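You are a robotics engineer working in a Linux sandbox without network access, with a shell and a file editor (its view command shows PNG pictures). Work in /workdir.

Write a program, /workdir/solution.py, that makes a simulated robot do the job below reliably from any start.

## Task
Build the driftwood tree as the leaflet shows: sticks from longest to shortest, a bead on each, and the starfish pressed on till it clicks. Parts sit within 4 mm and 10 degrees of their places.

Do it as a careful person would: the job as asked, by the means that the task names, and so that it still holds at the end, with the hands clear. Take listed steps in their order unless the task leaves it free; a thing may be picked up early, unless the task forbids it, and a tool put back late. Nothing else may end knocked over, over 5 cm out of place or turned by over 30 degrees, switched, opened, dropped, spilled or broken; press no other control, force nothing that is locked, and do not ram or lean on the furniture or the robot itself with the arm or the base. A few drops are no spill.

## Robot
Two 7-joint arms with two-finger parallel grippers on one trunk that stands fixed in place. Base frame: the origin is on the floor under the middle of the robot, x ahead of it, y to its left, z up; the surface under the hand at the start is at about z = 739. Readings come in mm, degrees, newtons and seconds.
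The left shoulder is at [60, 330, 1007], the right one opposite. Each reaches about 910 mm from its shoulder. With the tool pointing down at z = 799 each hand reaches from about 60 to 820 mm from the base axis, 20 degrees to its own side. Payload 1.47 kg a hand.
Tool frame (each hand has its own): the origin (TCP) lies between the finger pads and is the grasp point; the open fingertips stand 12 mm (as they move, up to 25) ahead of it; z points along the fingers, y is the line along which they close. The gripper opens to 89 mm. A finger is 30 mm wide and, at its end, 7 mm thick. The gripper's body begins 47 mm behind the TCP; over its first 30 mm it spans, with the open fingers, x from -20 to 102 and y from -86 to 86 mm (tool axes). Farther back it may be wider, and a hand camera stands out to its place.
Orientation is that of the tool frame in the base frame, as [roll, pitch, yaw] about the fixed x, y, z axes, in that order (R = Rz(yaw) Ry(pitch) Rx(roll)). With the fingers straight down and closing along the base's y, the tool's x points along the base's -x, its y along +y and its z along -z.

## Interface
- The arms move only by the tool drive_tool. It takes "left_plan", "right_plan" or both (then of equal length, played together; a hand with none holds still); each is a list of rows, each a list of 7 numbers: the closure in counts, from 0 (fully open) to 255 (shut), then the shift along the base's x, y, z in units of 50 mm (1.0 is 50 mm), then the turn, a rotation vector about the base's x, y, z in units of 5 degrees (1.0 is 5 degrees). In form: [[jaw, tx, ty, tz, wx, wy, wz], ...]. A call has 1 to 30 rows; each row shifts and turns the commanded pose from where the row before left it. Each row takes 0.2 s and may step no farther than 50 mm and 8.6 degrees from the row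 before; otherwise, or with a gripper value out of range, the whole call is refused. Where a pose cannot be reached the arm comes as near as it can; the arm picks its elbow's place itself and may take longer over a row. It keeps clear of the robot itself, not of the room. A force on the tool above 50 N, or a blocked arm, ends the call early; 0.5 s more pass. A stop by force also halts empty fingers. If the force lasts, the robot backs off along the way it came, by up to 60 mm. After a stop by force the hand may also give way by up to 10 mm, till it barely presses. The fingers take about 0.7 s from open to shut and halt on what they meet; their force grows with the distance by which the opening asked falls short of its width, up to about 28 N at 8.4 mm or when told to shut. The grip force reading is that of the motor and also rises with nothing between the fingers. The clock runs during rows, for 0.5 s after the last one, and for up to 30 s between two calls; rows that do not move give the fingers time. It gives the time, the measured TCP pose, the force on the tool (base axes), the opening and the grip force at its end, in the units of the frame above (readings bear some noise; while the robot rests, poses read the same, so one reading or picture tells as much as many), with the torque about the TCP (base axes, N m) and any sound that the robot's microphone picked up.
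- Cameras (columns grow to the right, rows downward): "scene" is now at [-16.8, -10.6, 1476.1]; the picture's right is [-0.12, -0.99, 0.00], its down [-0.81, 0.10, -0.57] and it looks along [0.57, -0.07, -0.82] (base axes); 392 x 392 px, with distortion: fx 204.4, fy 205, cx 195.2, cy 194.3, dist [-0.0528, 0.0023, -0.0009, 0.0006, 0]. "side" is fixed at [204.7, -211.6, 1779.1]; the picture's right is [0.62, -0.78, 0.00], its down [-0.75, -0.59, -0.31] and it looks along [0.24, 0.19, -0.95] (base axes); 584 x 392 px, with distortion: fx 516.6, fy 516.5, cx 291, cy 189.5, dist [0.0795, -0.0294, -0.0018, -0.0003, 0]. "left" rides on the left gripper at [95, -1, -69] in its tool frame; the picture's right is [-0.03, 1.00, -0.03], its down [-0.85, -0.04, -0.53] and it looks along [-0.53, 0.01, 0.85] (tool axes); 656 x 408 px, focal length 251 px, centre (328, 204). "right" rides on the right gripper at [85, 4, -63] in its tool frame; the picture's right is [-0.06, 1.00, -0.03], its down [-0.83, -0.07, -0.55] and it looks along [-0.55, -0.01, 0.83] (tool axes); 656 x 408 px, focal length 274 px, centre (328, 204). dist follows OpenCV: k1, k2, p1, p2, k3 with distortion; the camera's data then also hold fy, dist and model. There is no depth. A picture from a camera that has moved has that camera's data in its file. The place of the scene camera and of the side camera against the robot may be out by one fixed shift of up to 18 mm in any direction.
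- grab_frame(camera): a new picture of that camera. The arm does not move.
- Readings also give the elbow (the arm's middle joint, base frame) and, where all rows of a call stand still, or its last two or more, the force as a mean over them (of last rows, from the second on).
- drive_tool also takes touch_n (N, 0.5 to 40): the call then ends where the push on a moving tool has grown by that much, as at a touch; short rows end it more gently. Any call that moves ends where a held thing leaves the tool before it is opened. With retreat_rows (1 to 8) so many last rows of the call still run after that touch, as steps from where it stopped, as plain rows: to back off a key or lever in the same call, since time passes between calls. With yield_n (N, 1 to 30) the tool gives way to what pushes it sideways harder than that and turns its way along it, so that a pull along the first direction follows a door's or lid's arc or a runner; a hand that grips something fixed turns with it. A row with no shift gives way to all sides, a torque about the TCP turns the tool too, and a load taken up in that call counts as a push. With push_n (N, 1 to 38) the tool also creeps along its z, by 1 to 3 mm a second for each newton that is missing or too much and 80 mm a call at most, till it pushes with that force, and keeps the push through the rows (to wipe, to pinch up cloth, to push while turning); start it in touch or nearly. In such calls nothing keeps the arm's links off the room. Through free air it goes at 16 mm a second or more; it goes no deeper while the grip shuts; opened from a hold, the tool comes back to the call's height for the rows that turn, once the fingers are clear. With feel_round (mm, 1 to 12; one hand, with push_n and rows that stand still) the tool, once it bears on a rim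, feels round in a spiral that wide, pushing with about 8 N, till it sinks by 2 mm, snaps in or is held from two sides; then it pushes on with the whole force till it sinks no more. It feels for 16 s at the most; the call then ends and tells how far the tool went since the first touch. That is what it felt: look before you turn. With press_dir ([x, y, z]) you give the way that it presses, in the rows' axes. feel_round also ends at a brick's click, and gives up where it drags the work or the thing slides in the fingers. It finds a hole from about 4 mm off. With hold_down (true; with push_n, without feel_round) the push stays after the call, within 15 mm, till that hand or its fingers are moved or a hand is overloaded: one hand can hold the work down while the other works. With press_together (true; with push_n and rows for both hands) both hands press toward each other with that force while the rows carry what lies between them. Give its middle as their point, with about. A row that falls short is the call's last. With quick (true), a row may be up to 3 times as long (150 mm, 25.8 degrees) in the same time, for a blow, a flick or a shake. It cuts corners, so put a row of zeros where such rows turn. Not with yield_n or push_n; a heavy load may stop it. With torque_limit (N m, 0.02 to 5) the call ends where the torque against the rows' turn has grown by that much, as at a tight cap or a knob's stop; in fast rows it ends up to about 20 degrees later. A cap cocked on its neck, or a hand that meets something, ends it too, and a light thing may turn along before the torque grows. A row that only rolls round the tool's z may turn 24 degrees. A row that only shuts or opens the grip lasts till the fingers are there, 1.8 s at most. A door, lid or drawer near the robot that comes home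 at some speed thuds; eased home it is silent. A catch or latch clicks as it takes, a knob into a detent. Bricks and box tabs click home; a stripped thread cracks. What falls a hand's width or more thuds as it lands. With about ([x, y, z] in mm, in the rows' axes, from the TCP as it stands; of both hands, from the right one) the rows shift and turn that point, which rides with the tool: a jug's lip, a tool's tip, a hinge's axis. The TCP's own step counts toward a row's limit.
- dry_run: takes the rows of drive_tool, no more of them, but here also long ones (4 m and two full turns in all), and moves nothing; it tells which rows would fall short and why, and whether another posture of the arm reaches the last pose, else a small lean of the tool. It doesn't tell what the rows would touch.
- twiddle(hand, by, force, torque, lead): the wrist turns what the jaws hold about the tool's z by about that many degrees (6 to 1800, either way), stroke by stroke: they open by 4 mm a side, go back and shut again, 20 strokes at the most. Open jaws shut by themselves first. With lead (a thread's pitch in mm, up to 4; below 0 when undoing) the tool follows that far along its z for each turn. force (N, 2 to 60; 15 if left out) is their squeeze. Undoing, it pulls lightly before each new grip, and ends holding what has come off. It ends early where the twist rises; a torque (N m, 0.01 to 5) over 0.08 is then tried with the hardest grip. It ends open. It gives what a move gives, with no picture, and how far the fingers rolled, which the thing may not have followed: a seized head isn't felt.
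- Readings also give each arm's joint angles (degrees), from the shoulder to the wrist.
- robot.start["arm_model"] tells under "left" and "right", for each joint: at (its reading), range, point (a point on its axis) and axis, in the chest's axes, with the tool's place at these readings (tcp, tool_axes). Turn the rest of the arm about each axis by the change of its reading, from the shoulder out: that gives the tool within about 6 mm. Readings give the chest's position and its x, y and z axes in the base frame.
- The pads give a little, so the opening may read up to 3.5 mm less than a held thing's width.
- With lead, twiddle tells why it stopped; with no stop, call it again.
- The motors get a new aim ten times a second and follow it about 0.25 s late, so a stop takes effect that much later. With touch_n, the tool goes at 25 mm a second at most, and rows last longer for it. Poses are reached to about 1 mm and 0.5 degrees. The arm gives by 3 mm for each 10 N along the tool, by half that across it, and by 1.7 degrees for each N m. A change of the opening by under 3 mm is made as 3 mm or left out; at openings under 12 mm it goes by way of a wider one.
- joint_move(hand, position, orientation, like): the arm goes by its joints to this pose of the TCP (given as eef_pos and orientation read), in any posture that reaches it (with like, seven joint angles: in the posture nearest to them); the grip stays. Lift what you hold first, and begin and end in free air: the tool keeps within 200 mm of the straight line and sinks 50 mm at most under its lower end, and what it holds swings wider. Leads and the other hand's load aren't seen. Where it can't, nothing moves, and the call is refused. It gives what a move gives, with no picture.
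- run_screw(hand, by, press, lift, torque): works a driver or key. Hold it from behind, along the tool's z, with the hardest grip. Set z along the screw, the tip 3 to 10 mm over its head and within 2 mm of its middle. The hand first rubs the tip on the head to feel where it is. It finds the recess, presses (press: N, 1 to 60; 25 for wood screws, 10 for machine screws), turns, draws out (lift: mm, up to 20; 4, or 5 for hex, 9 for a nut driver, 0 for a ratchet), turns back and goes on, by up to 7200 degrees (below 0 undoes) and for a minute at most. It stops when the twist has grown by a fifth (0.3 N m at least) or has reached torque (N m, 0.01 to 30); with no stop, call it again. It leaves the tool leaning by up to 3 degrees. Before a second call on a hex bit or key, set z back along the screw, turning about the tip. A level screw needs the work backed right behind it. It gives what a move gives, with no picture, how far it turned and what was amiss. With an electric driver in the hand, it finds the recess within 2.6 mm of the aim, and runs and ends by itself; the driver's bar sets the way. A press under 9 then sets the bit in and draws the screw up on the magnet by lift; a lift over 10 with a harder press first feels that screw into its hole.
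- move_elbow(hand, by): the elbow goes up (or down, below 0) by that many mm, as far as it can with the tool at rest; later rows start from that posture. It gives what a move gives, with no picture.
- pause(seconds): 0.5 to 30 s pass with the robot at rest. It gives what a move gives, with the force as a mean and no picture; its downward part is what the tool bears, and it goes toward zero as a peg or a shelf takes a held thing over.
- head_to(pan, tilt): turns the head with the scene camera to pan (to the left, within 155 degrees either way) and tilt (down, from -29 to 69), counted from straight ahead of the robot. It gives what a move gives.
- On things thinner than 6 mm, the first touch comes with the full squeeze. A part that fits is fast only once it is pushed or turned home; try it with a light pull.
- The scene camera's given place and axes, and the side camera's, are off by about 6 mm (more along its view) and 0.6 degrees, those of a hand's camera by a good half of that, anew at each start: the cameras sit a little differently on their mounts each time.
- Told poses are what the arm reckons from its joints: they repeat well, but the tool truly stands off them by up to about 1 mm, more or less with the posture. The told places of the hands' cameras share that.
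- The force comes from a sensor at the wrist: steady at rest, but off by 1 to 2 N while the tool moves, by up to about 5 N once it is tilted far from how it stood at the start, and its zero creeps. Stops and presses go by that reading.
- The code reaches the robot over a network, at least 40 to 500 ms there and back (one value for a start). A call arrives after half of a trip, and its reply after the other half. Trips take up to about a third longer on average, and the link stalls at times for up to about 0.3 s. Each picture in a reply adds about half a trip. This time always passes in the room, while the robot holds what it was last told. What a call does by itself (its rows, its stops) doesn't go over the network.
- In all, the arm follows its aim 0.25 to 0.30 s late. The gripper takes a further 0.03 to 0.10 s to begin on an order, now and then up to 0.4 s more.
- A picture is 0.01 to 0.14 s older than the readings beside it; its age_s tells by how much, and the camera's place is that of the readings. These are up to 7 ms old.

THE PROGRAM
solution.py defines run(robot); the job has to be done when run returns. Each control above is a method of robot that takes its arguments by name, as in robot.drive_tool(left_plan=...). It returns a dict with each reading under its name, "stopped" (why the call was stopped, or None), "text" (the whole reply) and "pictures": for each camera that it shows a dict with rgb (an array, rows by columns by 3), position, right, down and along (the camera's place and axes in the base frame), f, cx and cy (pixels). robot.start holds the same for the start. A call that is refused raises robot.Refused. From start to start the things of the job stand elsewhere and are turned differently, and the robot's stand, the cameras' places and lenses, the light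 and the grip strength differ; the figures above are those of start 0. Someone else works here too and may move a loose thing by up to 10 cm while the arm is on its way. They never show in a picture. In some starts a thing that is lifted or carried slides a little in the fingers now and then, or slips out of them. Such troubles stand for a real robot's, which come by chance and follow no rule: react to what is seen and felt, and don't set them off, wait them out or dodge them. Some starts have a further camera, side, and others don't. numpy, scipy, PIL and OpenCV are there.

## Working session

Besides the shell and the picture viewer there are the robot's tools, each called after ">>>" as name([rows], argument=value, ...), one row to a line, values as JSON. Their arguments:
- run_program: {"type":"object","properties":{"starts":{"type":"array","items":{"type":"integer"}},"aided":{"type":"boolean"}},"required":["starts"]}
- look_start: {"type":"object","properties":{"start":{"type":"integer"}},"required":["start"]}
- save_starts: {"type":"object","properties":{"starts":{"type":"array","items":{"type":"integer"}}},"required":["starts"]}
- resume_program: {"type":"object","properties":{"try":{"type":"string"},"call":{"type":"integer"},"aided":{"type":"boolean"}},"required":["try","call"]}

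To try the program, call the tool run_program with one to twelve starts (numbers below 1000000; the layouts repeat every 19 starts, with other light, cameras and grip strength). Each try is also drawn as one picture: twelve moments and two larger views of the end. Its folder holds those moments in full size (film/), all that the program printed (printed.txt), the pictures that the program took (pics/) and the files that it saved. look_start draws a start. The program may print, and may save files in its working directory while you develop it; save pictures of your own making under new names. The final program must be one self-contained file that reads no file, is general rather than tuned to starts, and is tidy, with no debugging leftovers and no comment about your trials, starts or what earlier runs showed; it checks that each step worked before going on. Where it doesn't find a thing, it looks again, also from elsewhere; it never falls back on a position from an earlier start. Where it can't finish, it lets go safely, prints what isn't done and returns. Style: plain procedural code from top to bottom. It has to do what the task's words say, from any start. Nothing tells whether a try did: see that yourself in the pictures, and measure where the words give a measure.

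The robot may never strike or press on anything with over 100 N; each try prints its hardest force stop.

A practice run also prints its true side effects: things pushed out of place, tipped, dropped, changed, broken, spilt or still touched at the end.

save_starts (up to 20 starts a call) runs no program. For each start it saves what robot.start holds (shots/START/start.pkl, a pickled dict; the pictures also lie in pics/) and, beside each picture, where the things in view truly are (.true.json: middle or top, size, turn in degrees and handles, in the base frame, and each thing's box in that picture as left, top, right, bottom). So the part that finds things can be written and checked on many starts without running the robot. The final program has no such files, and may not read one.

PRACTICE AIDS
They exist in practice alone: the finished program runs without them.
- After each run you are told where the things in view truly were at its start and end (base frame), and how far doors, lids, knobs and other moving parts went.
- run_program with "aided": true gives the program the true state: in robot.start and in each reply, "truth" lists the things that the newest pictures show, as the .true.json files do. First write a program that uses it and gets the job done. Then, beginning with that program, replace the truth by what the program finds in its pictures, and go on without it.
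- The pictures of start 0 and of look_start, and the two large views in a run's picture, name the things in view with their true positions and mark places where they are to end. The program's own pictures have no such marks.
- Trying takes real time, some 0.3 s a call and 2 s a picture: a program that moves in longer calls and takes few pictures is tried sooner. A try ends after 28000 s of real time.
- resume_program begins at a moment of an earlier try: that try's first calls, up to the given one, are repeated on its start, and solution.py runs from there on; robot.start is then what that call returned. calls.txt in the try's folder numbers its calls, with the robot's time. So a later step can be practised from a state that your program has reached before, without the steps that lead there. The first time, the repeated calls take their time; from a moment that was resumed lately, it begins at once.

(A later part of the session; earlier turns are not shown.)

```bash
cd /workdir && wc -l src/* && cat src/a_head.py src/b_move.py
```

```text
   87 src/a_head.py
  150 src/b_move.py
   98 src/c_pics.py
  234 src/d_find.py
  228 src/e_plan.py
  101 src/f_look.py
  176 src/g_act.py
   64 src/h_run.py
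   67 src/z_dev.py
 1205 total
"""Builds the driftwood tree: sticks and beads threaded on the rod, the starfish pressed on top.

Lengths are in mm, angles in degrees. A hand's pose is given by the place of the lower corner of
its fingertips, its heading (the level direction in which the fingers lean) and its lean from
straight down. A part is pinched with that corner at its hole; with the hand leaning well over,
the rod passes clear of the gripper and its camera, so the part is led right down to its seat.
"""
from types import SimpleNamespace as Record

import cv2
import numpy as np
from scipy import ndimage, optimize
from scipy.spatial.transform import Rotation

# The kit at its nominal size; the size of the kit at hand is measured.
STICK_LENGTHS = np.linspace(200, 57, 7)
STICK_TURNS = (2, 22, -18, 13, -17, 13, 4)  # from the stone's long axis, as in the leaflet's top view
WIDTH = {"stick": 24.0, "bead": 21.0, "star": 15.0}
HEIGHT = {"stick": 16.3, "bead": 11.5, "star": 71.0}
STONE_AXES, STONE_HEIGHT = (63.0, 54.0), 38.0
ROD_RADIUS, ROD_HEIGHT, HOLE_RADIUS = 3.0, 247.0, 4.0
STAR_SPAN, STAR_CENTRE, BLOCK_HEIGHT, SOCKET_DEPTH = 61.0, 40.0, 13.4, 15.5
LEAFLET_SIZE, LEAFLET_SLOPE = (420.0, 297.0), 60.0

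# The robot.
HANDS = ("left", "right")
SIDE = {"left": 1, "right": -1}
CORNER = np.array([-15.0, 0.0, 25.0])  # of the fingertips, in the tool frame
FULL_OPENING = 88.8
GRIP_HEIGHT = 1.2  # of that corner over the underside of a held stick or bead
STAR_GRIP_HEIGHT = 6.0  # and over that of the starfish's socket
UPPER_ARM, FOREARM, WRIST_OFFSET, WRIST_BEHIND, ARM_RADIUS = 298.0, 351.0, 76.0, 272.0, 50.0
SURVEY_POSES = ((400, 230, -120, 22), (430, 70, -60, 42), (560, 230, 0, 32), (380, 330, 50, 32))  # left hand's
UP = np.array([0.0, 0.0, 1.0])

# The part of the room that is mapped: lowest x and y, and extent.
AREA_ORIGIN, AREA_SIZE = np.array([150.0, -580.0]), (760, 1200)
CELL = 2  # of the height maps
CLUTTER_HEIGHT = 45.0  # taken for things that are not of the kit


class Trouble(Exception):
    """A step did not go as it should."""


# ---------------------------------------------------------------- geometry

def level(angle):
    """The level unit vector at this angle from the base's x axis."""
    return np.array([np.cos(np.radians(angle)), np.sin(np.radians(angle)), 0.0])


def bearing(vector):
    return np.degrees(np.arctan2(vector[1], vector[0]))


def wrap(angle, period=360.0):
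    return (angle + period / 2) % period - period / 2


def at(xy, z):
    return np.array([xy[0], xy[1], z])


def apart(a, b):
    """Level distance between two places."""
    return np.hypot(a[0] - b[0], a[1] - b[1])


def attitude(heading, lean):
    return Rotation.from_euler("ZY", [heading, -lean], degrees=True).as_matrix() @ np.diag([1.0, -1, -1])


def disc(diameter):
    size = int(diameter) | 1
    return cv2.getStructuringElement(cv2.MORPH_ELLIPSE, (size, size))


def outline(points):
    """Middle, direction, length and mean width of a patch of points, one for each square mm."""
    middle = points.mean(0)
    axis = np.linalg.eigh(np.cov(points.T))[1][:, 1]
    length = np.ptp((points - middle) @ axis)
    return Record(xy=middle, yaw=wrap(bearing(axis), 180), length=length, width=len(points) / length,
                  breadth=np.ptp((points - middle) @ [-axis[1], axis[0]]))


# ---------------------------------------------------------------- moving a hand

def make_arm(robot, name):
    start = robot.start
    last_joint = start[name + "_joint angles"][6]
    arm = Record(robot=robot, name=name, jaw=0, parked=False, mount=np.zeros(6), table_colour=np.zeros(4, np.float32),
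                 heading=SIDE[name] * last_joint,
                 shoulder=np.array(start["chest position"]) + start["arm_model"][name]["point"][0])
    take_readings(arm, start)
    arm.eye = (np.array(start["pictures"][name]["position"]) - arm.tcp) @ arm.axes
    return arm


def take_readings(arm, reply):
    """Notes the hand's state. The heading counts on past half a turn, as the wrist's twist does."""
    arm.tcp = np.array(reply[arm.name + "_eef_pos"], float)
    arm.axes = Rotation.from_euler("xyz", reply[arm.name + "_orientation"], degrees=True).as_matrix()
    arm.corner = arm.tcp + arm.axes @ CORNER
    arm.heading += wrap(bearing(arm.axes[:, 0]) - arm.heading)
    arm.lean = np.degrees(np.arcsin(arm.axes[2, 0]))
    arm.force = np.array(reply.get(arm.name + "_mean force", reply[arm.name + "_contact_force"]), float)
    arm.opening = reply[arm.name + "_gripper_width"]
    arm.heard = str(reply.get("heard") or "")


def pose_of(arm):
    return np.r_[arm.corner, arm.heading, arm.lean]


def pose_for(arm, corner, heading, lean):
    """A pose as five numbers, its heading taken the way round that twists the wrist least."""
    outward = bearing(corner - arm.shoulder)
    return np.r_[corner, outward + wrap(heading - outward), lean]


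def rows_between(start, goal, jaw, step, turn=8.0):
    count = int(max(1, np.ceil(np.linalg.norm((goal - start)[:3]) / step), np.ceil(np.hypot(*(goal - start)[3:]) / turn)))
    poses = np.linspace(start, goal, count + 1)
    axes = np.array([attitude(*pose[3:]) for pose in poses])
    shifts = np.diff(poses[:, :3] - axes @ CORNER, axis=0)
    turns = Rotation.from_matrix(axes[1:] @ axes[:-1].transpose(0, 2, 1)).as_rotvec(degrees=True)
    return np.c_[np.full(count, jaw), shifts / 50, turns / 5].tolist()


def drive(arm, rows, touch=None):
    """Plays rows; tells whether a touch of that force, if one is given, ended them."""
    arm.parked = False
    options = {"touch_n": touch} if touch else {}
    for first in range(0, len(rows), 30):
        try:
            reply = arm.robot.drive_tool(**{arm.name + "_plan": rows[first:first + 30]}, **options)
        except arm.robot.Refused as refusal:
            raise Trouble(f"a move was refused: {refusal}")
        take_readings(arm, reply)
        if arm.jaw == 255 and arm.opening < 5 or "left the tool" in (reply["stopped"] or ""):
            raise Trouble("the fingers are empty")
        if any("out of reach" in key for key in reply):
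            raise Trouble("the arm fell short of a pose")
        if reply["stopped"] and not touch:
            raise Trouble(f"a move was stopped: {reply['stopped']}")
        if reply["stopped"]:
            return True
    return False


def move_to(arm, pose, step=45.0, touch=None):
    return drive(arm, rows_between(pose_of(arm), pose, arm.jaw, step), touch)


def shift(arm, vector, step=45.0, touch=None):
    return move_to(arm, pose_of(arm) + np.r_[vector, 0, 0], step, touch)


def go_to_height(arm, z, step=45.0, touch=None):
    return shift(arm, UP * (z - arm.corner[2]), step, touch)


def settle_at(arm, corner):
    """Brings the corner to a place nearby, and takes out what the arm misses it by."""
    shift(arm, corner - arm.corner, 30)
    if apart(corner, arm.corner) > 0.7:
        shift(arm, (corner - arm.corner) * 0.6)


def set_jaw(arm, opening):
    """Sets the opening that the next rows ask for; 0 is the full grip."""
    arm.jaw = int(255 * (1 - opening / FULL_OPENING))


def rest(arm, rows=2):
    drive(arm, [[arm.jaw, 0, 0, 0, 0, 0, 0]] * rows)


def can_reach(arm, poses):
    rows = []
    for start, goal in zip([pose_of(arm)] + poses, poses):
        rows += rows_between(start, goal, arm.jaw, 400, 36)
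    try:
        reply = arm.robot.dry_run(**{arm.name + "_plan": rows[:30]})
    except arm.robot.Refused:
        return False
    return not any("fall short" in key for key in reply)


def carry_height(world):
    """A height of the corner at which a hand and its load pass over everything."""
    return world.table + max(ROD_HEIGHT * world.scale, 255) + 28


def swing_height(world):
    """The same for a move by the joints, in which the hand may sag."""
    return carry_height(world) + 40


def rise(arm, z):
    if arm.corner[2] < z - 5:
        go_to_height(arm, z)


def swing_to(world, arm, pose):
    """Takes an empty hand to a pose high up, with the arm unwound and its elbow up; tells whether it got there."""
    rise(arm, swing_height(world))
    axes, side = attitude(*pose[3:]), SIDE[arm.name]
    outward = bearing(pose[:3] - WRIST_BEHIND * axes[:, 2] - arm.shoulder)
    try:
        reply = arm.robot.joint_move(hand=arm.name, position=(pose[:3] - axes @ CORNER).tolist(),
                                     orientation=Rotation.from_matrix(axes).as_euler("xyz", degrees=True).tolist(),
                                     like=[-side * outward, -15, 0, 125, 0, 65 - pose[4], side * (pose[3] - outward)])
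    except arm.robot.Refused:
        return can_reach(arm, [pose]) and not move_to(arm, pose)
    arm.parked, arm.heading = False, pose[3]
    take_readings(arm, reply)
    if reply["stopped"]:
        raise Trouble(f"a move was stopped: {reply['stopped']}")
    return True


def park(world, arm):
    for x, y in ((400, 470), (480, 420), (420, 330)):
        arm.parked = arm.parked or swing_to(world, arm, np.array([x, SIDE[arm.name] * y, swing_height(world), 0, 28]))
    if not arm.parked:
        raise Trouble("an arm does not get out of the way")


def make_room_for(world, arm):
    for other in world.arms.values():
        if other is not arm:
            park(world, other)
```

```bash
cd /workdir && cat src/c_pics.py src/d_find.py
```

```text
# ---------------------------------------------------------------- pictures

def make_view(arm, picture):
    """A hand camera's picture as channels warm (red over blue), green and light, all logarithmic
    and counted from the table's colour, and a fourth that is 1 where no finger is in the way."""
    red, green, blue = np.log(cv2.GaussianBlur(picture["rgb"].astype(np.float32), (0, 0), 0.6) + 6).transpose(2, 0, 1)
    view = Record(
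        arm=arm, corner=arm.corner, heading=arm.heading, told_place=np.array(picture["position"], float),
        told_axes=np.array([picture["right"], picture["down"], picture["along"]], float).T,
        lens=np.array([[picture["f"], 0, picture["cx"]], [0, picture["f"], picture["cy"]], [0, 0, 1]]),
        image=np.dstack([red - blue, green - (red + blue) / 2, (red + green + blue) / 3, np.ones_like(red)]))
    clear = np.ones(red.shape, np.uint8)
    for side in (1, -1):
        inner = arm.opening / 2
        finger = [(x, side * y, z) for x in (-16, 16) for y, z in
                  ((inner, 25), (inner + 9, 25), (inner, -20), (inner + 22, -10), (10, -50), (inner + 45, -50))]
        pixels = project(view, arm.tcp + np.array(finger) @ arm.axes.T)
        cv2.fillConvexPoly(clear, cv2.convexHull(np.int32(pixels)), 0)
    view.image[..., 3] = cv2.erode(clear, disc(15), borderValue=1)
    return view


def camera(view):
    """Place and axes of a view's camera, with the correction found for its mount."""
    mount = view.arm.mount
    return (view.told_place + view.told_axes @ mount[:3],
            view.told_axes @ Rotation.from_rotvec(mount[3:], degrees=True).as_matrix())


def project(view, points):
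    place, axes = camera(view)
    seen = (points - place) @ axes @ view.lens.T
    return seen[..., :2] / np.maximum(seen[..., 2:], 1.0)


def on_level(view, pixels, z):
    """Where the rays through these pixels meet the level z."""
    place, axes = camera(view)
    rays = np.insert(pixels, 2, 1.0, axis=-1) @ np.linalg.inv(view.lens).T @ axes.T
    return place + rays * ((z - place[2]) / rays[..., 2])[..., None]


def sample(view, points):
    """The view's channels at these points of the room; all 0 outside the picture."""
    pixels = project(view, points).astype(np.float32)
    rows = pixels.reshape(-1, pixels.shape[-2], 2)
    values = cv2.remap(view.image, rows, None, cv2.INTER_LINEAR).reshape(*pixels.shape[:-1], 4)
    inside = ((pixels >= 0) & (pixels <= np.array(view.image.shape[1::-1]) - 1)).all(-1)
    return (values - view.arm.table_colour) * inside[..., None]


def lattice(origin, size, z, step=1.0):
    """Points on the level z, rows along x and columns along y."""
    x, y = np.mgrid[0:size[0]:step, 0:size[1]:step].astype(np.float32)
    return np.dstack([x + origin[0], y + origin[1], np.full_like(x, z)])


def learn_table_colour(arm, views, table):
    """The commonest colour in the middle of the work area, as this arm's camera sees it."""
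    arm.table_colour = np.zeros(4, np.float32)
    values = np.vstack([sample(view, lattice((380, -220), (240, 480), table, 4)).reshape(-1, 4) for view in views])
    values = values[values[:, 3] > 0.5]
    colour = np.median(values, 0)
    for _ in range(4):
        colour = np.median(values[np.hypot(*(values - colour)[:, :2].T) < 0.12], 0)
    arm.table_colour[:3] = colour[:3]


def tints(values):
    """How green, blue and pale (wood, stone, white) samples are; 1 is about half way from the table."""
    warm, green, light = values[..., 0], values[..., 1], values[..., 2]
    return {"green": green / 0.25, "blue": -warm / 0.3,
            "white": (warm + 0.25 * np.clip(light, 0, 1) - np.clip(green - 0.1, 0, 1)) / 0.28}


def patches(mask, thinnest):
    """The connected patches of a mask, thin links cut, as arrays of (row, column)."""
    mask = mask.astype(np.uint8)
    gaps, count = ndimage.label(mask == 0)
    mask[(np.bincount(gaps.ravel(), minlength=count + 1) < 150)[gaps]] = 1
    labels, _ = ndimage.label(cv2.morphologyEx(mask, cv2.MORPH_OPEN, disc(thinnest)))
    return [np.argwhere(labels[box] == number + 1) + [box[0].start, box[1].start]
            for number, box in enumerate(ndimage.find_objects(labels))]


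def surroundings(values, cells, reach):
    """The samples on a band round a patch, up to reach away from it."""
    low = cells.min(0) - reach
    mask = np.zeros(np.ptp(cells, axis=0) + 2 * reach + 1, np.uint8)
    mask[tuple((cells - low).T)] = 1
    band = np.argwhere(cv2.dilate(mask, disc(2 * reach)) > cv2.dilate(mask, disc(2 * reach - 4))) + low
    return values[tuple(np.clip(band, 0, np.array(values.shape[:2]) - 1).T)]


def is_table(values):
    return (np.hypot(values[..., 0], values[..., 1] * 1.3) < 0.19) & (values[..., 3] > 0.5)


# ---------------------------------------------------------------- finding things in pictures

def dark_spot(view, xy, z, reach):
    """The most hole-like spot within reach of xy on the level z, and how much darker it is than all round it."""
    step, half = 0.5, reach + 7
    light = sample(view, lattice(xy - half, (2 * half, 2 * half), z, step))[..., 2]
    light = cv2.GaussianBlur(light, (0, 0), 1.3 / step)
    around = [np.roll(light, np.int32(np.round(level(a)[:2] * 6.5 / step)), (0, 1)) for a in range(0, 360, 30)]
    inner = np.s_[14:-14, 14:-14]
    depth = (np.mean(around, 0) - light)[inner]
    cell = np.unravel_index(depth.argmax(), depth.shape)
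    return xy - reach + np.array(cell) * step, (np.sort(around, 0)[2] - light)[inner][cell]


def spot_parts(view, table):
    """The sticks and beads that lie wholly in view on the table, hole up."""
    z = table + 7
    values = sample(view, lattice(AREA_ORIGIN, AREA_SIZE, z))
    place = camera(view)[0]
    found = []
    for colour, tint in tints(values).items():
        for cells in patches((tint > 1) & (values[..., 3] > 0.5), 15):
            if not 220 < len(cells) < 10000:
                continue
            part, around = outline(cells + AREA_ORIGIN), surroundings(values, cells, 5)
            slant = (part.xy - place[:2]) / (place[2] - z)
            if around[:, 3].min() < 0.5 or is_table(around).mean() < 0.5 or np.hypot(*slant) > 0.95:
                continue
            warm = np.median(values[tuple(cells.T)][:, 0])
            if part.length < 28 + 12 * np.hypot(*slant) and warm < 0.55:
                part.kind, part.colour = "bead", colour
            elif colour == "white" and 0.35 < warm < 0.85 and part.length > 48 and part.breadth < 36 + 10 * np.hypot(*slant):
                part.kind, part.colour = "stick", "wood"
                part.length -= 1.5 + 6 * abs(slant @ level(part.yaw)[:2])  # blur and the end faces add this much
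            else:
                continue
            part.hole, depth = dark_spot(view, part.xy, table + HEIGHT[part.kind], 6)
            if depth > 0.08 and apart(part.hole, part.xy) < 4.5:
                part.view, part.slant, part.pixel = view, np.hypot(*slant), project(view, at(part.xy, z))
                found.append(part)
    return found


def group_sightings(views, table, within):
    """For each part its sightings in these views, the most upright one first."""
    groups = []
    for part in sorted((part for view in views for part in spot_parts(view, table)), key=lambda part: part.slant):
        same = [group for group in groups if group[0].colour == part.colour and apart(group[0].xy, part.xy) < within]
        if same:
            same[0].append(part)
        else:
            groups.append([part])
    return groups


def calibrate(world, views):
    """Finds the table's height and the cameras' mounts that make all sightings of each part agree."""
    groups = [group for group in group_sightings(views, world.table, 22) if len(group) > 1]
    if len(groups) < 5:
        raise Trouble("too few parts are in sight")

    def misfit(guess):
        world.arms["left"].mount, world.arms["right"].mount, world.table = guess[:6], guess[6:12], guess[12]
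        errors = [guess[:12] / np.tile([3, 3, 3, 0.35, 0.35, 0.35], 2)]
        for group in groups:
            places = np.array([on_level(part.view, part.pixel, world.table + HEIGHT[part.kind] / 2) for part in group])
            errors.append((places - places.mean(0))[:, :2].ravel() / 0.6)
        return np.concatenate(errors)

    misfit(optimize.least_squares(misfit, np.r_[np.zeros(12), world.table], loss="soft_l1").x)


def spot_stone(view, table):
    """The bare stone, if it is wholly in view."""
    z = table + STONE_HEIGHT / 2
    values = sample(view, lattice(AREA_ORIGIN, AREA_SIZE, z))
    for cells in patches((values[..., 0] > 0.16) & (values[..., 3] > 0.5), 41):
        stone, around = outline(cells + AREA_ORIGIN), surroundings(values, cells, 6)
        if 110 < stone.length < 165 and 90 < stone.breadth and around[:, 3].min() > 0.5 and is_table(around).mean() > 0.7:
            place = camera(view)[0]
            stone.slant = apart(stone.xy, place) / (place[2] - z)
            return stone
    return None


def redness(values):
    return values[..., 0] / 2 - values[..., 1]


def star_arms(scale):
    """Points on each of the starfish's five arms about its centre; it spans x and stands along z."""
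    arm = np.array([(wide * np.cos(a), thick * np.sin(a), out) for a in np.arange(8) * np.pi / 4
                    for out, wide, thick in ((0, 8, 7), (11, 8, 5.5), (20, 6, 4), (31.5, 2.2, 1.5))])
    return scale * np.array([Rotation.from_euler("y", 72 * n, degrees=True).apply(arm) for n in range(5)])


def fit_star(views, centre, yaws, scale):
    """Shifts and turns an upright starfish till it covers the orange of the views best."""
    crops, arms = [], star_arms(scale)
    for view in views:
        reach = 50 * scale * view.lens[0, 0] / np.linalg.norm(centre - view.told_place)
        low = np.int32(np.maximum(project(view, centre) - reach, 0))
        high = np.int32(project(view, centre) + reach)
        red = redness(view.image[low[1]:high[1], low[0]:high[0]] - view.arm.table_colour)
        peak = max(np.percentile(red, 98), 0.5)
        crops.append((view, low, np.clip((red / peak - 0.62) / 0.2, 0, 1)))

    def mismatch(guess):
        points = at(guess, centre[2]) + arms @ Rotation.from_euler("z", guess[2], degrees=True).as_matrix().T
        overlaps = []
        for view, low, seen in crops:
            drawn = np.zeros(np.array(seen.shape) * 3, np.uint8)
            for pixels in project(view, points):
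                cv2.fillConvexPoly(drawn, cv2.convexHull(np.int32((pixels - low) * 3 + 1.5)), 255)
            drawn = cv2.resize(drawn, seen.shape[::-1], interpolation=cv2.INTER_AREA) / 255
            overlaps.append(np.minimum(drawn, seen).sum() / (np.maximum(drawn, seen).sum() + 1))
        return 1 - np.mean(overlaps)

    guess = min((np.r_[centre[:2], yaw] for yaw in yaws), key=mismatch)
    for steps in ((4, 4, 12), (-1.5, -1.5, -4)):
        simplex = guess + np.vstack([np.zeros(3), np.diag(steps)])
        guess = optimize.minimize(mismatch, guess, method="Nelder-Mead",
                                  options={"initial_simplex": simplex, "xatol": 0.1, "maxfev": 120}).x
    return Record(kind="star", colour="orange", xy=guess[:2], yaw=guess[2], length=STAR_SPAN * scale,
                  match=1 - mismatch(guess))


def spot_star(views, world):
    """The starfish on its block: the most star-shaped of the orange things that stand at its height."""
    step = 3
    points = lattice(AREA_ORIGIN, AREA_SIZE, world.table + (BLOCK_HEIGHT + STAR_CENTRE) * world.scale, step)
    values = np.array([sample(view, points) for view in views])
    votes = (np.clip((redness(values) - 0.4) / 0.2, 0, 1) * values[..., 3]).sum(0) / (values[..., 3].sum(0) + 1)
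    votes = cv2.GaussianBlur(votes, (0, 0), 4 / step)
    fits = []
    for cell in np.argwhere((votes > 0.3) & (votes == ndimage.maximum_filter(votes, 60 // step))):
        point = points[tuple(cell)].astype(float)
        clear = [view for view in views if sample(view, point + star_arms(1.4))[..., 3].min() > 0.5]
        clear.sort(key=lambda view: apart(view.told_place, point))
        if clear:
            fits.append(fit_star(clear[:3], point, range(0, 180, 15), world.scale))
    return max((fit for fit in fits if fit.match > 0.6), key=lambda fit: fit.match, default=None)


def rim_contrast(view, centres, radius):
    """Inside less outside all round level circles about these centres: (..., direction, channel)."""
    outward = np.array([level(a) for a in range(0, 360, 15)])
    inside, outside = (sample(view, centres[..., None, :] + (radius + d) * outward) for d in (-0.7, 0.7))
    return (inside - outside)[..., :3]


def spot_hole_in_hand(views, held, scale):
    """Where the held part's hole is from the fingertips' corner, ahead and to the left, and how distinct it is."""
    shifts = lattice((-8, -3), (16.1, 6.1), HEIGHT[held.kind] * scale - GRIP_HEIGHT, 0.2)
    scores = 0
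    for view in views:
        centres = view.corner + shifts @ np.array([level(view.heading), level(view.heading + 90), UP])
        for radius in (HOLE_RADIUS,) if held.kind == "stick" else (HOLE_RADIUS,):
            edge = np.linalg.norm(rim_contrast(view, centres, radius * scale), axis=-1)
            scores = scores + (edge / (edge + 0.2)).mean(-1) / len(views)
    return shifts.reshape(-1, 3)[scores.argmax(), :2].astype(float), scores.max()


def spot_rod_tip(views, guess, reach, scale):
    """The rod's shiny tip, a small bright disc on which the views agree, and how distinct it is."""
    step, half = 0.25, reach + 5
    origin = guess[:2] - half
    places = guess + np.mgrid[-reach:reach:step, -reach:reach:step, -7:7:0.5].reshape(3, -1).T
    scores = 0
    for view in views:
        edge = rim_contrast(view, lattice(origin, (2 * half, 2 * half), guess[2], step), ROD_RADIUS * scale)[..., 2]
        cells = (on_level(view, project(view, places), guess[2])[:, :2] - origin) / step
        scores = scores + ndimage.map_coordinates((edge / (abs(edge) + 0.15)).mean(-1), cells.T, order=1) / len(views)
    return places[scores.argmax()], scores.max()


def front_direction(view, hole, heading, length):
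    """The direction from a stick's hole to the middle of the half that points along the heading."""
    out, across = np.mgrid[0.25 * length:0.45 * length:0.5, -30:30:0.5]
    values = sample(view, hole + out[..., None] * level(heading) + across[..., None] * level(heading + 90))
    labels, _ = ndimage.label(cv2.morphologyEx(np.uint8((values[..., 0] > 0.27) & (values[..., 2] > -0.8)), cv2.MORPH_OPEN, disc(15)))
    wood = labels == labels[0, labels.shape[1] // 2]
    if not labels[wood].any() or not 15 < wood.sum(1).mean() * 0.5 < 34:
        return None
    return heading + bearing((out[wood].mean(), across[wood].mean()))


def bare_table(views, table):
    """The map of where some view shows the table's top, a cell for each square mm."""
    bare = np.zeros(AREA_SIZE, np.uint8)
    for view in views:
        shown = is_table(cv2.blur(sample(view, lattice(AREA_ORIGIN, AREA_SIZE, table + 5)), (3, 3)))
        for cells in patches(shown, 7):
            if len(cells) > 8000:
                bare[tuple(cells.T)] = 1
    labels, _ = ndimage.label(bare)
    return labels == 1 + np.bincount(labels.ravel())[1:].argmax()


def spot_leaflet(bare, stone):
    """The middle and direction of the leaflet's lower edge: where the bare table ends behind the stone."""
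    columns = np.arange(-110, 111) + int(stone.xy[1] - AREA_ORIGIN[1])
    rows = len(bare) - bare[::-1, columns].argmax(0)
    slope = np.median(rows[100:] - rows[:-100]) / 100
    point = AREA_ORIGIN + [np.median(rows - slope * (columns - columns.mean())), columns.mean()]
    yaw = -np.degrees(np.arctan(slope))
    ends = []
    for side in (90, -90):
        line = point + 25 * level(yaw)[:2] + np.outer(np.arange(400), level(yaw + side)[:2])
        ends.append(line[ndimage.map_coordinates(bare, (line - AREA_ORIGIN).T, order=0).argmax()])
    return Record(xy=np.mean(ends, 0) - 25 * level(yaw)[:2], yaw=yaw)


def on_leaflet(world, across, upward):
    """Points of the leaflet's sheet, given from its left edge and from its lower one."""
    leaflet, slope = world.leaflet, np.radians(LEAFLET_SLOPE)
    up = level(leaflet.yaw) * np.cos(slope) + UP * np.sin(slope)
    return (at(leaflet.xy, world.table + 3) + (across[..., None] - LEAFLET_SIZE[0] / 2) * level(leaflet.yaw - 90)
            + upward[..., None] * up)


def read_bead_colours(view, world):
    """The colour of the bead that each of the leaflet's steps 2 to 8 calls for."""
    upward, across = np.mgrid[-16:16, -22:22]
    colours = []
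    for cell in range(1, 8):
        values = sample(view, on_leaflet(world, across + 73 + 100 * (cell % 4), upward + 262 - 88 * (cell // 4)))
        if values[..., 3].mean() < 0.9:
            return None
        values = cv2.GaussianBlur(values - np.median(values, (0, 1)), (0, 0), 2)
        colours.append("green" if values[..., 1].max() > 0.17 else "blue" if values[..., 0].min() < -0.4 else "white")
    return colours
```

```bash
cd /workdir && cat src/e_plan.py src/f_look.py
```

```text
# ---------------------------------------------------------------- choosing a hand and its way of standing

def seat_height(world, built):
    """How high over the table the tree stands with so many sticks and beads on it."""
    return world.scale * (STONE_HEIGHT + (built + 1) // 2 * HEIGHT["stick"] + built // 2 * HEIGHT["bead"])


def footprint(xy, yaw, length, width):
    """The map's cells under a bar with round ends."""
    mask = np.zeros(np.array(AREA_SIZE) // CELL, np.uint8)
    half = level(yaw)[:2] * max(length - width, 0) / 2
    ends = [np.int32(np.round((xy + way * half - AREA_ORIGIN) / CELL))[::-1].tolist() for way in (1, -1)]
    return cv2.line(mask, *ends, 1, int(round(width / CELL))) > 0


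def part_footprint(world, part, margin=0.0):
    if part.kind == "stick":
        return footprint(part.xy, part.yaw, part.length + 4 + 2 * margin, 27 * world.scale + 2 * margin)
    length = part.length if part.kind == "star" else 0
    return footprint(part.xy, part.yaw, length + 2 * margin, WIDTH[part.kind] * world.scale + 2 * margin)


def tree_heights(world, built):
    """The height map of the stone, the rod and the sticks among the first so many parts."""
    stone, scale = world.stone, world.scale
    heights = footprint(stone.xy, stone.yaw, *(2 * scale * np.array(STONE_AXES))) * seat_height(world, 0)
    for number in range((built + 1) // 2):
        cells = footprint(stone.xy, stone.yaw + STICK_TURNS[number], STICK_LENGTHS[number] * scale + 8, 32 * scale)
        heights[cells] = seat_height(world, 2 * number + 1)
    heights[footprint(stone.xy, 0, 0, 26)] = ROD_HEIGHT * scale
    return heights


def map_room(world, bare):
    """Maps the table's free top, and the heights of what stands on it besides the kit."""
    bare = bare[::CELL, ::CELL]
    top = cv2.fillConvexPoly(np.zeros(bare.shape, np.uint8), cv2.convexHull(np.int32(np.argwhere(bare)[:, ::-1])), 1)
    kit = cv2.dilate(np.uint8(tree_heights(world, world.built) > 0), disc(24 / CELL)) > 0
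    for part in world.loose:
        if part.kind != "star":
            kit |= part_footprint(world, part, 6)
    others = cv2.morphologyEx(cv2.erode(top, disc(24 / CELL)) & np.uint8(~bare & ~kit), cv2.MORPH_OPEN, disc(5))
    heights = cv2.morphologyEx(others, cv2.MORPH_CLOSE, disc(24 / CELL)) * CLUTTER_HEIGHT
    if world.block is not None:
        block = footprint(world.block, 0, 0, 100 * world.scale)
        heights[block] = np.minimum(heights[block], BLOCK_HEIGHT * world.scale)
    offsets = lattice(AREA_ORIGIN, AREA_SIZE, 0, CELL) - at(world.leaflet.xy, 0)
    behind, beside = offsets @ level(world.leaflet.yaw), offsets @ level(world.leaflet.yaw + 90)
    sheet = (behind > -2) & (abs(beside) < LEAFLET_SIZE[0] / 2 + 4)
    heights[sheet] = np.minimum(8 + behind[sheet] * np.tan(np.radians(LEAFLET_SLOPE)), 265)
    world.room, world.table_top = heights, cv2.erode(top, disc(60 / CELL), borderValue=0) > 0


def obstacles(world, built=None, without=()):
    """Height maps of all that is in the way (of the tree only if built is given), widened by each of the margins."""
    heights = world.room if built is None else np.maximum(world.room, tree_heights(world, built))
    for part in world.loose:
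        if not any(part is other for other in without):
            height = HEIGHT[part.kind] + (BLOCK_HEIGHT if part.kind == "star" else 0)
            heights = np.maximum(heights, part_footprint(world, part) * height * world.scale)
    return {margin: cv2.dilate(np.float32(heights), disc(2 * margin / CELL)) for margin in (2, 8, 18, 30)}


def block_points(xs, ys, zs, step):
    axes = [np.linspace(low, high, int((high - low) / step) + 2) for low, high in (xs, ys, zs)]
    return np.array(np.meshgrid(*axes)).reshape(3, -1).T


def hand_points(opening):
    """Points in the tool frame on the fingers, and on the rest of the hand up to the wrist."""
    inner = opening / 2
    finger = np.vstack([block_points((-15, 15), (inner, inner + 8), (15, 25), 4),
                        block_points((-15, 15), (inner, inner + 14), (-15, 15), 5)])
    hand = np.vstack([block_points((-15, 15), (-inner - 20, inner + 20), (-30, -15), 12),
                      block_points((-18, 18), (-inner - 40, inner + 40), (-75, -32), 12),
                      block_points((-22, 30), (-55, 55), (-90, -48), 16),
                      block_points((30, 108), (-25, 25), (-90, -50), 16),
                      block_points((-58, 45), (-45, 45), (-126, -80), 12),
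                      block_points((-48, 48), (-48, 48), (-200, -126), 16)])
    return np.vstack([finger, finger * [1, -1, 1]]), hand


def arm_points(arm, pose):
    """Points on the underside of wherever the wrist and the forearm may be."""
    axes = attitude(*pose[3:])
    wrist = pose[:3] - WRIST_BEHIND * axes[:, 2]
    back = arm.shoulder - wrist
    span = np.linalg.norm(back)
    bend = np.arccos(np.clip((span ** 2 + FOREARM ** 2 - UPPER_ARM ** 2) / (2 * span * FOREARM), -1, 1))
    climb = np.arcsin(back[2] / span) + 0.7 * bend
    along = level(bearing(back)) * np.cos(climb) + UP * np.sin(climb)
    forearm = wrist + np.outer(np.arange(0, 300, 30), along)
    sides = bearing(along @ axes) + np.array([-30, 0, 30] if pose[4] < 35 else [-45, 0, 45, 135, 180, 225])
    joint = wrist + WRIST_OFFSET * np.array([level(side) for side in sides]) @ axes.T
    bowl = np.array([level(a) * np.cos(dip) - UP * np.sin(dip) for a in range(0, 360, 60) for dip in (0.3, 1.1)])
    return (np.vstack([forearm, joint])[:, None] + ARM_RADIUS * bowl).reshape(-1, 3)


def lift_needed(world, arm, pose, opening, maps, roomy=False):
    """By how much a hand would have to stay above this pose to be clear of everything, also on its way down."""
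    axes = attitude(*pose[3:])
    groups = [pose[:3] + (points - CORNER) @ axes.T for points in hand_points(opening)] + [arm_points(arm, pose)]
    lift = 0.0
    for points, margin, gap in zip(groups, (8, 18, 30) if roomy else (2, 8, 18), (2, 4, 6)):
        below = ndimage.map_coordinates(maps[margin], ((points[:, :2] - AREA_ORIGIN) / CELL).T, order=0)
        lift = max(lift, np.max((world.table + below + gap - points[:, 2])[below > 0], initial=0.0))
    return lift


def strain(arm, pose):
    """How awkward a pose is for the arm; infinite where it is plainly out of reach."""
    wrist = pose[:3] - WRIST_BEHIND * attitude(*pose[3:])[:, 2]
    span = np.hypot(apart(wrist, arm.shoulder), 170)
    twist = abs(wrap(pose[3] - bearing(wrist - arm.shoulder)))
    if not 250 < span < 700 or twist > 150 or wrist[0] < 110:
        return np.inf
    return ((span - 470) / 170) ** 4 + (twist / 90) ** 2 + (max(0, 260 - wrist[0]) / 100) ** 2


def passing_lean(arm):
    """The least lean at which the rod passes in front of the hand's camera."""
    out, back = arm.eye[0] - CORNER[0], CORNER[2] - arm.eye[2]
    return min(np.degrees(np.arctan2(out, back) + np.arcsin(17.5 / np.hypot(out, back))), 58.5)


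def leans_for(world, arm, built):
    """The leans with which the next part can be led down to its seat."""
    if built == 14:
        return [36, 46]
    bare_rod = ROD_HEIGHT * world.scale - seat_height(world, built)
    return [passing_lean(arm), 40] if bare_rod < 115 else [passing_lean(arm)]


def open_width(world, part):
    return WIDTH[part.kind] * world.scale + 16


def grip_height(world, part):
    """How high over the table the fingertips' corner is when it grips this part."""
    return BLOCK_HEIGHT * world.scale + STAR_GRIP_HEIGHT if part.kind == "star" else GRIP_HEIGHT


def headings_along(part, yaw):
    return range(0, 360, 15) if part.kind == "bead" else (yaw, yaw + 180)


def stances(world, arm, part, corner, headings, lean, maps, most_lift=0.0):
    """The ways in which an arm can stand at a place, best first, as records of cost, pose and lift."""
    found = []
    for heading in headings:
        pose = pose_for(arm, corner, heading, lean)
        cost = strain(arm, pose)
        lift = lift_needed(world, arm, pose, open_width(world, part), maps) if cost < np.inf else np.inf
        if lift <= most_lift:
            cramped = lift_needed(world, arm, pose, open_width(world, part), maps, roomy=True) > 0
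            found.append(Record(cost=cost + 1.5 * cramped + 3 * (lift > 0) + lift / 10, pose=pose, lift=lift))
    return sorted(found, key=lambda stance: stance.cost)


def grips(world, arm, part, lean, maps):
    corner = at(part.xy, world.table + grip_height(world, part))
    return stances(world, arm, part, corner, headings_along(part, part.yaw), lean, maps)


def wanted_yaw(world, built):
    return world.stone.yaw + (STICK_TURNS[built // 2] if built < 14 else 0)


def placings(world, part, built):
    """For each arm and lean, the ways to stand at the seat of the next part."""
    maps = obstacles(world, without=[part])
    seat = at(world.stone.xy, world.table + seat_height(world, built) + GRIP_HEIGHT)
    headings = headings_along(part, wanted_yaw(world, built))
    return [(arm, lean, stances(world, arm, part, seat, headings, lean, maps, most_lift=60))
            for arm in world.arms.values() for lean in leans_for(world, arm, built)]


def ways_to_tree(world, part, ends, maps):
    """The ways to take a part from where it lies to the tree in one grip."""
    return [Record(arm=arm, part=part, grip=grip, end=end, cost=grip.cost + end.cost + 0.3 * arm.parked)
            for arm, lean, stands in ends if stands
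            for grip in grips(world, arm, part, lean, maps)[:5:2] for end in stands[:2]]


def ways_aside(world, part, built):
    """The ways to lay a part down elsewhere, so that it can go on a tree of so many parts in one grip."""
    now, then = obstacles(world, world.built, [part]), obstacles(world, built, [part])
    ends = placings(world, part, built)
    starts = [(arm, grip) for arm in world.arms.values() for lean in (30, 10, -10)
              for grip in grips(world, arm, part, lean, now)[:2]]
    spots = np.vstack([part.xy, np.mgrid[300:700:25, -350:400:25].reshape(2, -1).T])
    spots = sorted(spots, key=lambda xy: apart(xy, part.xy) + 1.5 * apart(xy, (470, 0)))
    reach = np.linspace(-0.5, 0.5, 15)[:, None] * (part.length - 20 if part.kind == "stick" else 0)
    free = world.table_top & (then[30] == 0)
    ways = []
    for xy in spots:
        for yaw in range(0, 180, 15 if part.kind == "stick" else 180):
            if not ndimage.map_coordinates(free, ((xy + reach * level(yaw)[:2] - AREA_ORIGIN) / CELL).T, order=0).all():
                continue
            laid = Record(**{**vars(part), "xy": xy, "yaw": yaw})
            onward = min((way.cost for way in ways_to_tree(world, laid, ends, then)), default=None)
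            if onward is None:
                continue
            here = [Record(arm=arm, part=part, grip=grip, end=end,
                           cost=grip.cost + end.cost + onward + apart(xy, part.xy) / 300 + (30 - grip.pose[4]) / 40)
                    for arm, grip in starts for end in grips(world, arm, laid, grip.pose[4], now)[:1]]
            ways += sorted(here, key=lambda way: way.cost)[:2]
        if len(ways) > 24 or not starts:
            break
    return ways


def raised(pose, z):
    return np.r_[pose[:2], z, pose[3:]]


def approach(world, ways):
    """Brings a hand over its part for the best of these ways that the arm can follow, and gives that way."""
    high = carry_height(world)
    for way in sorted(ways, key=lambda way: way.cost)[:12]:
        make_room_for(world, way.arm)
        grip, end = way.grip.pose, way.end.pose
        if swing_to(world, way.arm, raised(grip, swing_height(world))) and can_reach(
                way.arm, [grip, raised(grip, high), raised(end, high), end, raised(end, swing_height(world))]):
            return way
    return None


# ---------------------------------------------------------------- looking round

def look(arm):
    return make_view(arm, arm.robot.grab_frame(camera=arm.name)["pictures"][arm.name])


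def look_wide(arm):
    if arm.jaw:
        set_jaw(arm, FULL_OPENING)
        rest(arm, 1)
    return look(arm)


def look_from(world, xy, headings=range(0, 360, 30), lean=32):
    """A view with a hand's camera over this place, taken by whichever arm gets there more easily."""
    options = []
    for arm in world.arms.values():
        for heading in headings:
            corner = at(xy - (attitude(heading, lean) @ (arm.eye - CORNER))[:2], swing_height(world))
            pose = pose_for(arm, corner, heading, lean)
            options.append((strain(arm, pose) + arm.parked, arm, pose))
    for _, arm, pose in sorted(options, key=lambda option: option[0])[:8]:
        make_room_for(world, arm)
        if swing_to(world, arm, pose):
            return look_wide(arm)
    raise Trouble("no camera gets to where it has to look")


def sweep(world, aside):
    """Views of the whole work area from both hands; aside shifts the places they are taken from."""
    views = []
    for arm in sorted(world.arms.values(), key=lambda arm: arm.parked):
        make_room_for(world, arm)
        own = []
        for x, y, heading, lean in SURVEY_POSES:
            pose = np.array([x + aside, SIDE[arm.name] * (y + aside), swing_height(world), SIDE[arm.name] * heading, lean])
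            if swing_to(world, arm, pose):
                own.append(look_wide(arm))
        if own:
            learn_table_colour(arm, own, world.table)
        views += own
    return views


def update_parts(world, views):
    """Brings the list of loose parts up to date with what these views show."""
    seen = [group[0] for group in group_sightings(views, world.table, 10)]
    for part in seen:
        part.xy = part.hole
        part.number = abs(STICK_LENGTHS * world.scale - part.length).argmin() if part.kind == "stick" else None
    star = spot_star(views, world)
    if star:
        star.number = 0
        seen.append(star)
        world.block = star.xy

    def outdated(old):
        middle = at(old.xy, world.table + grip_height(world, old) + 7) + 7 * np.array([level(a) for a in range(0, 360, 45)])
        return (any(new.colour == old.colour and (apart(new.xy, old.xy) < 15 if old.kind == "bead" else new.number == old.number)
                    for new in seen) or any(is_table(sample(view, middle)).mean() > 0.6 for view in views))

    world.loose = seen + [old for old in world.loose if not outdated(old)]


def first_survey(world, aside):
    """Finds the table, the kit and the leaflet, and reads the leaflet."""
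    views = sweep(world, aside)
    calibrate(world, views)
    lengths = [group[0].length for group in group_sightings(views, world.table, 10) if group[0].kind == "stick"]
    stones = [stone for stone in (spot_stone(view, world.table) for view in views) if stone]
    if len(lengths) < 4 or not stones:
        raise Trouble("the stone or the sticks are not in sight")
    world.scale = min(np.arange(0.88, 1.22, 0.002),
                      key=lambda scale: np.abs(np.subtract.outer(lengths, STICK_LENGTHS * scale)).min(1).sum())
    views.append(look_from(world, min(stones, key=lambda stone: stone.slant).xy))
    world.stone = spot_stone(views[-1], world.table)
    if not world.stone:
        raise Trouble("the stone is not in sight from above")
    world.loose = []
    update_parts(world, views)
    bare = bare_table(views, world.table)
    world.leaflet = spot_leaflet(bare, world.stone)
    map_room(world, bare)
    front = world.leaflet.xy - (120 + aside) * level(world.leaflet.yaw)[:2]
    world.colours = read_bead_colours(look_from(world, front, world.leaflet.yaw + np.array([-15, 0, 15]), 58), world)
    if len(world.loose) != 15:
        raise Trouble(f"{len(world.loose)} parts are in sight instead of 15")
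    if sorted(world.colours or []) != sorted(part.colour for part in world.loose if part.kind == "bead"):
        raise Trouble("the beads on the leaflet are not those on the table")


def look_again(world, near, attempt):
    """After a surprise: a look from over the place, and over the whole table if that isn't the first."""
    if attempt == 0 and near is not None:
        update_parts(world, [look_from(world, near)])
        return
    views = sweep(world, 35 * (attempt % 3 - 1))
    update_parts(world, views)
    map_room(world, bare_table(views, world.table))
```

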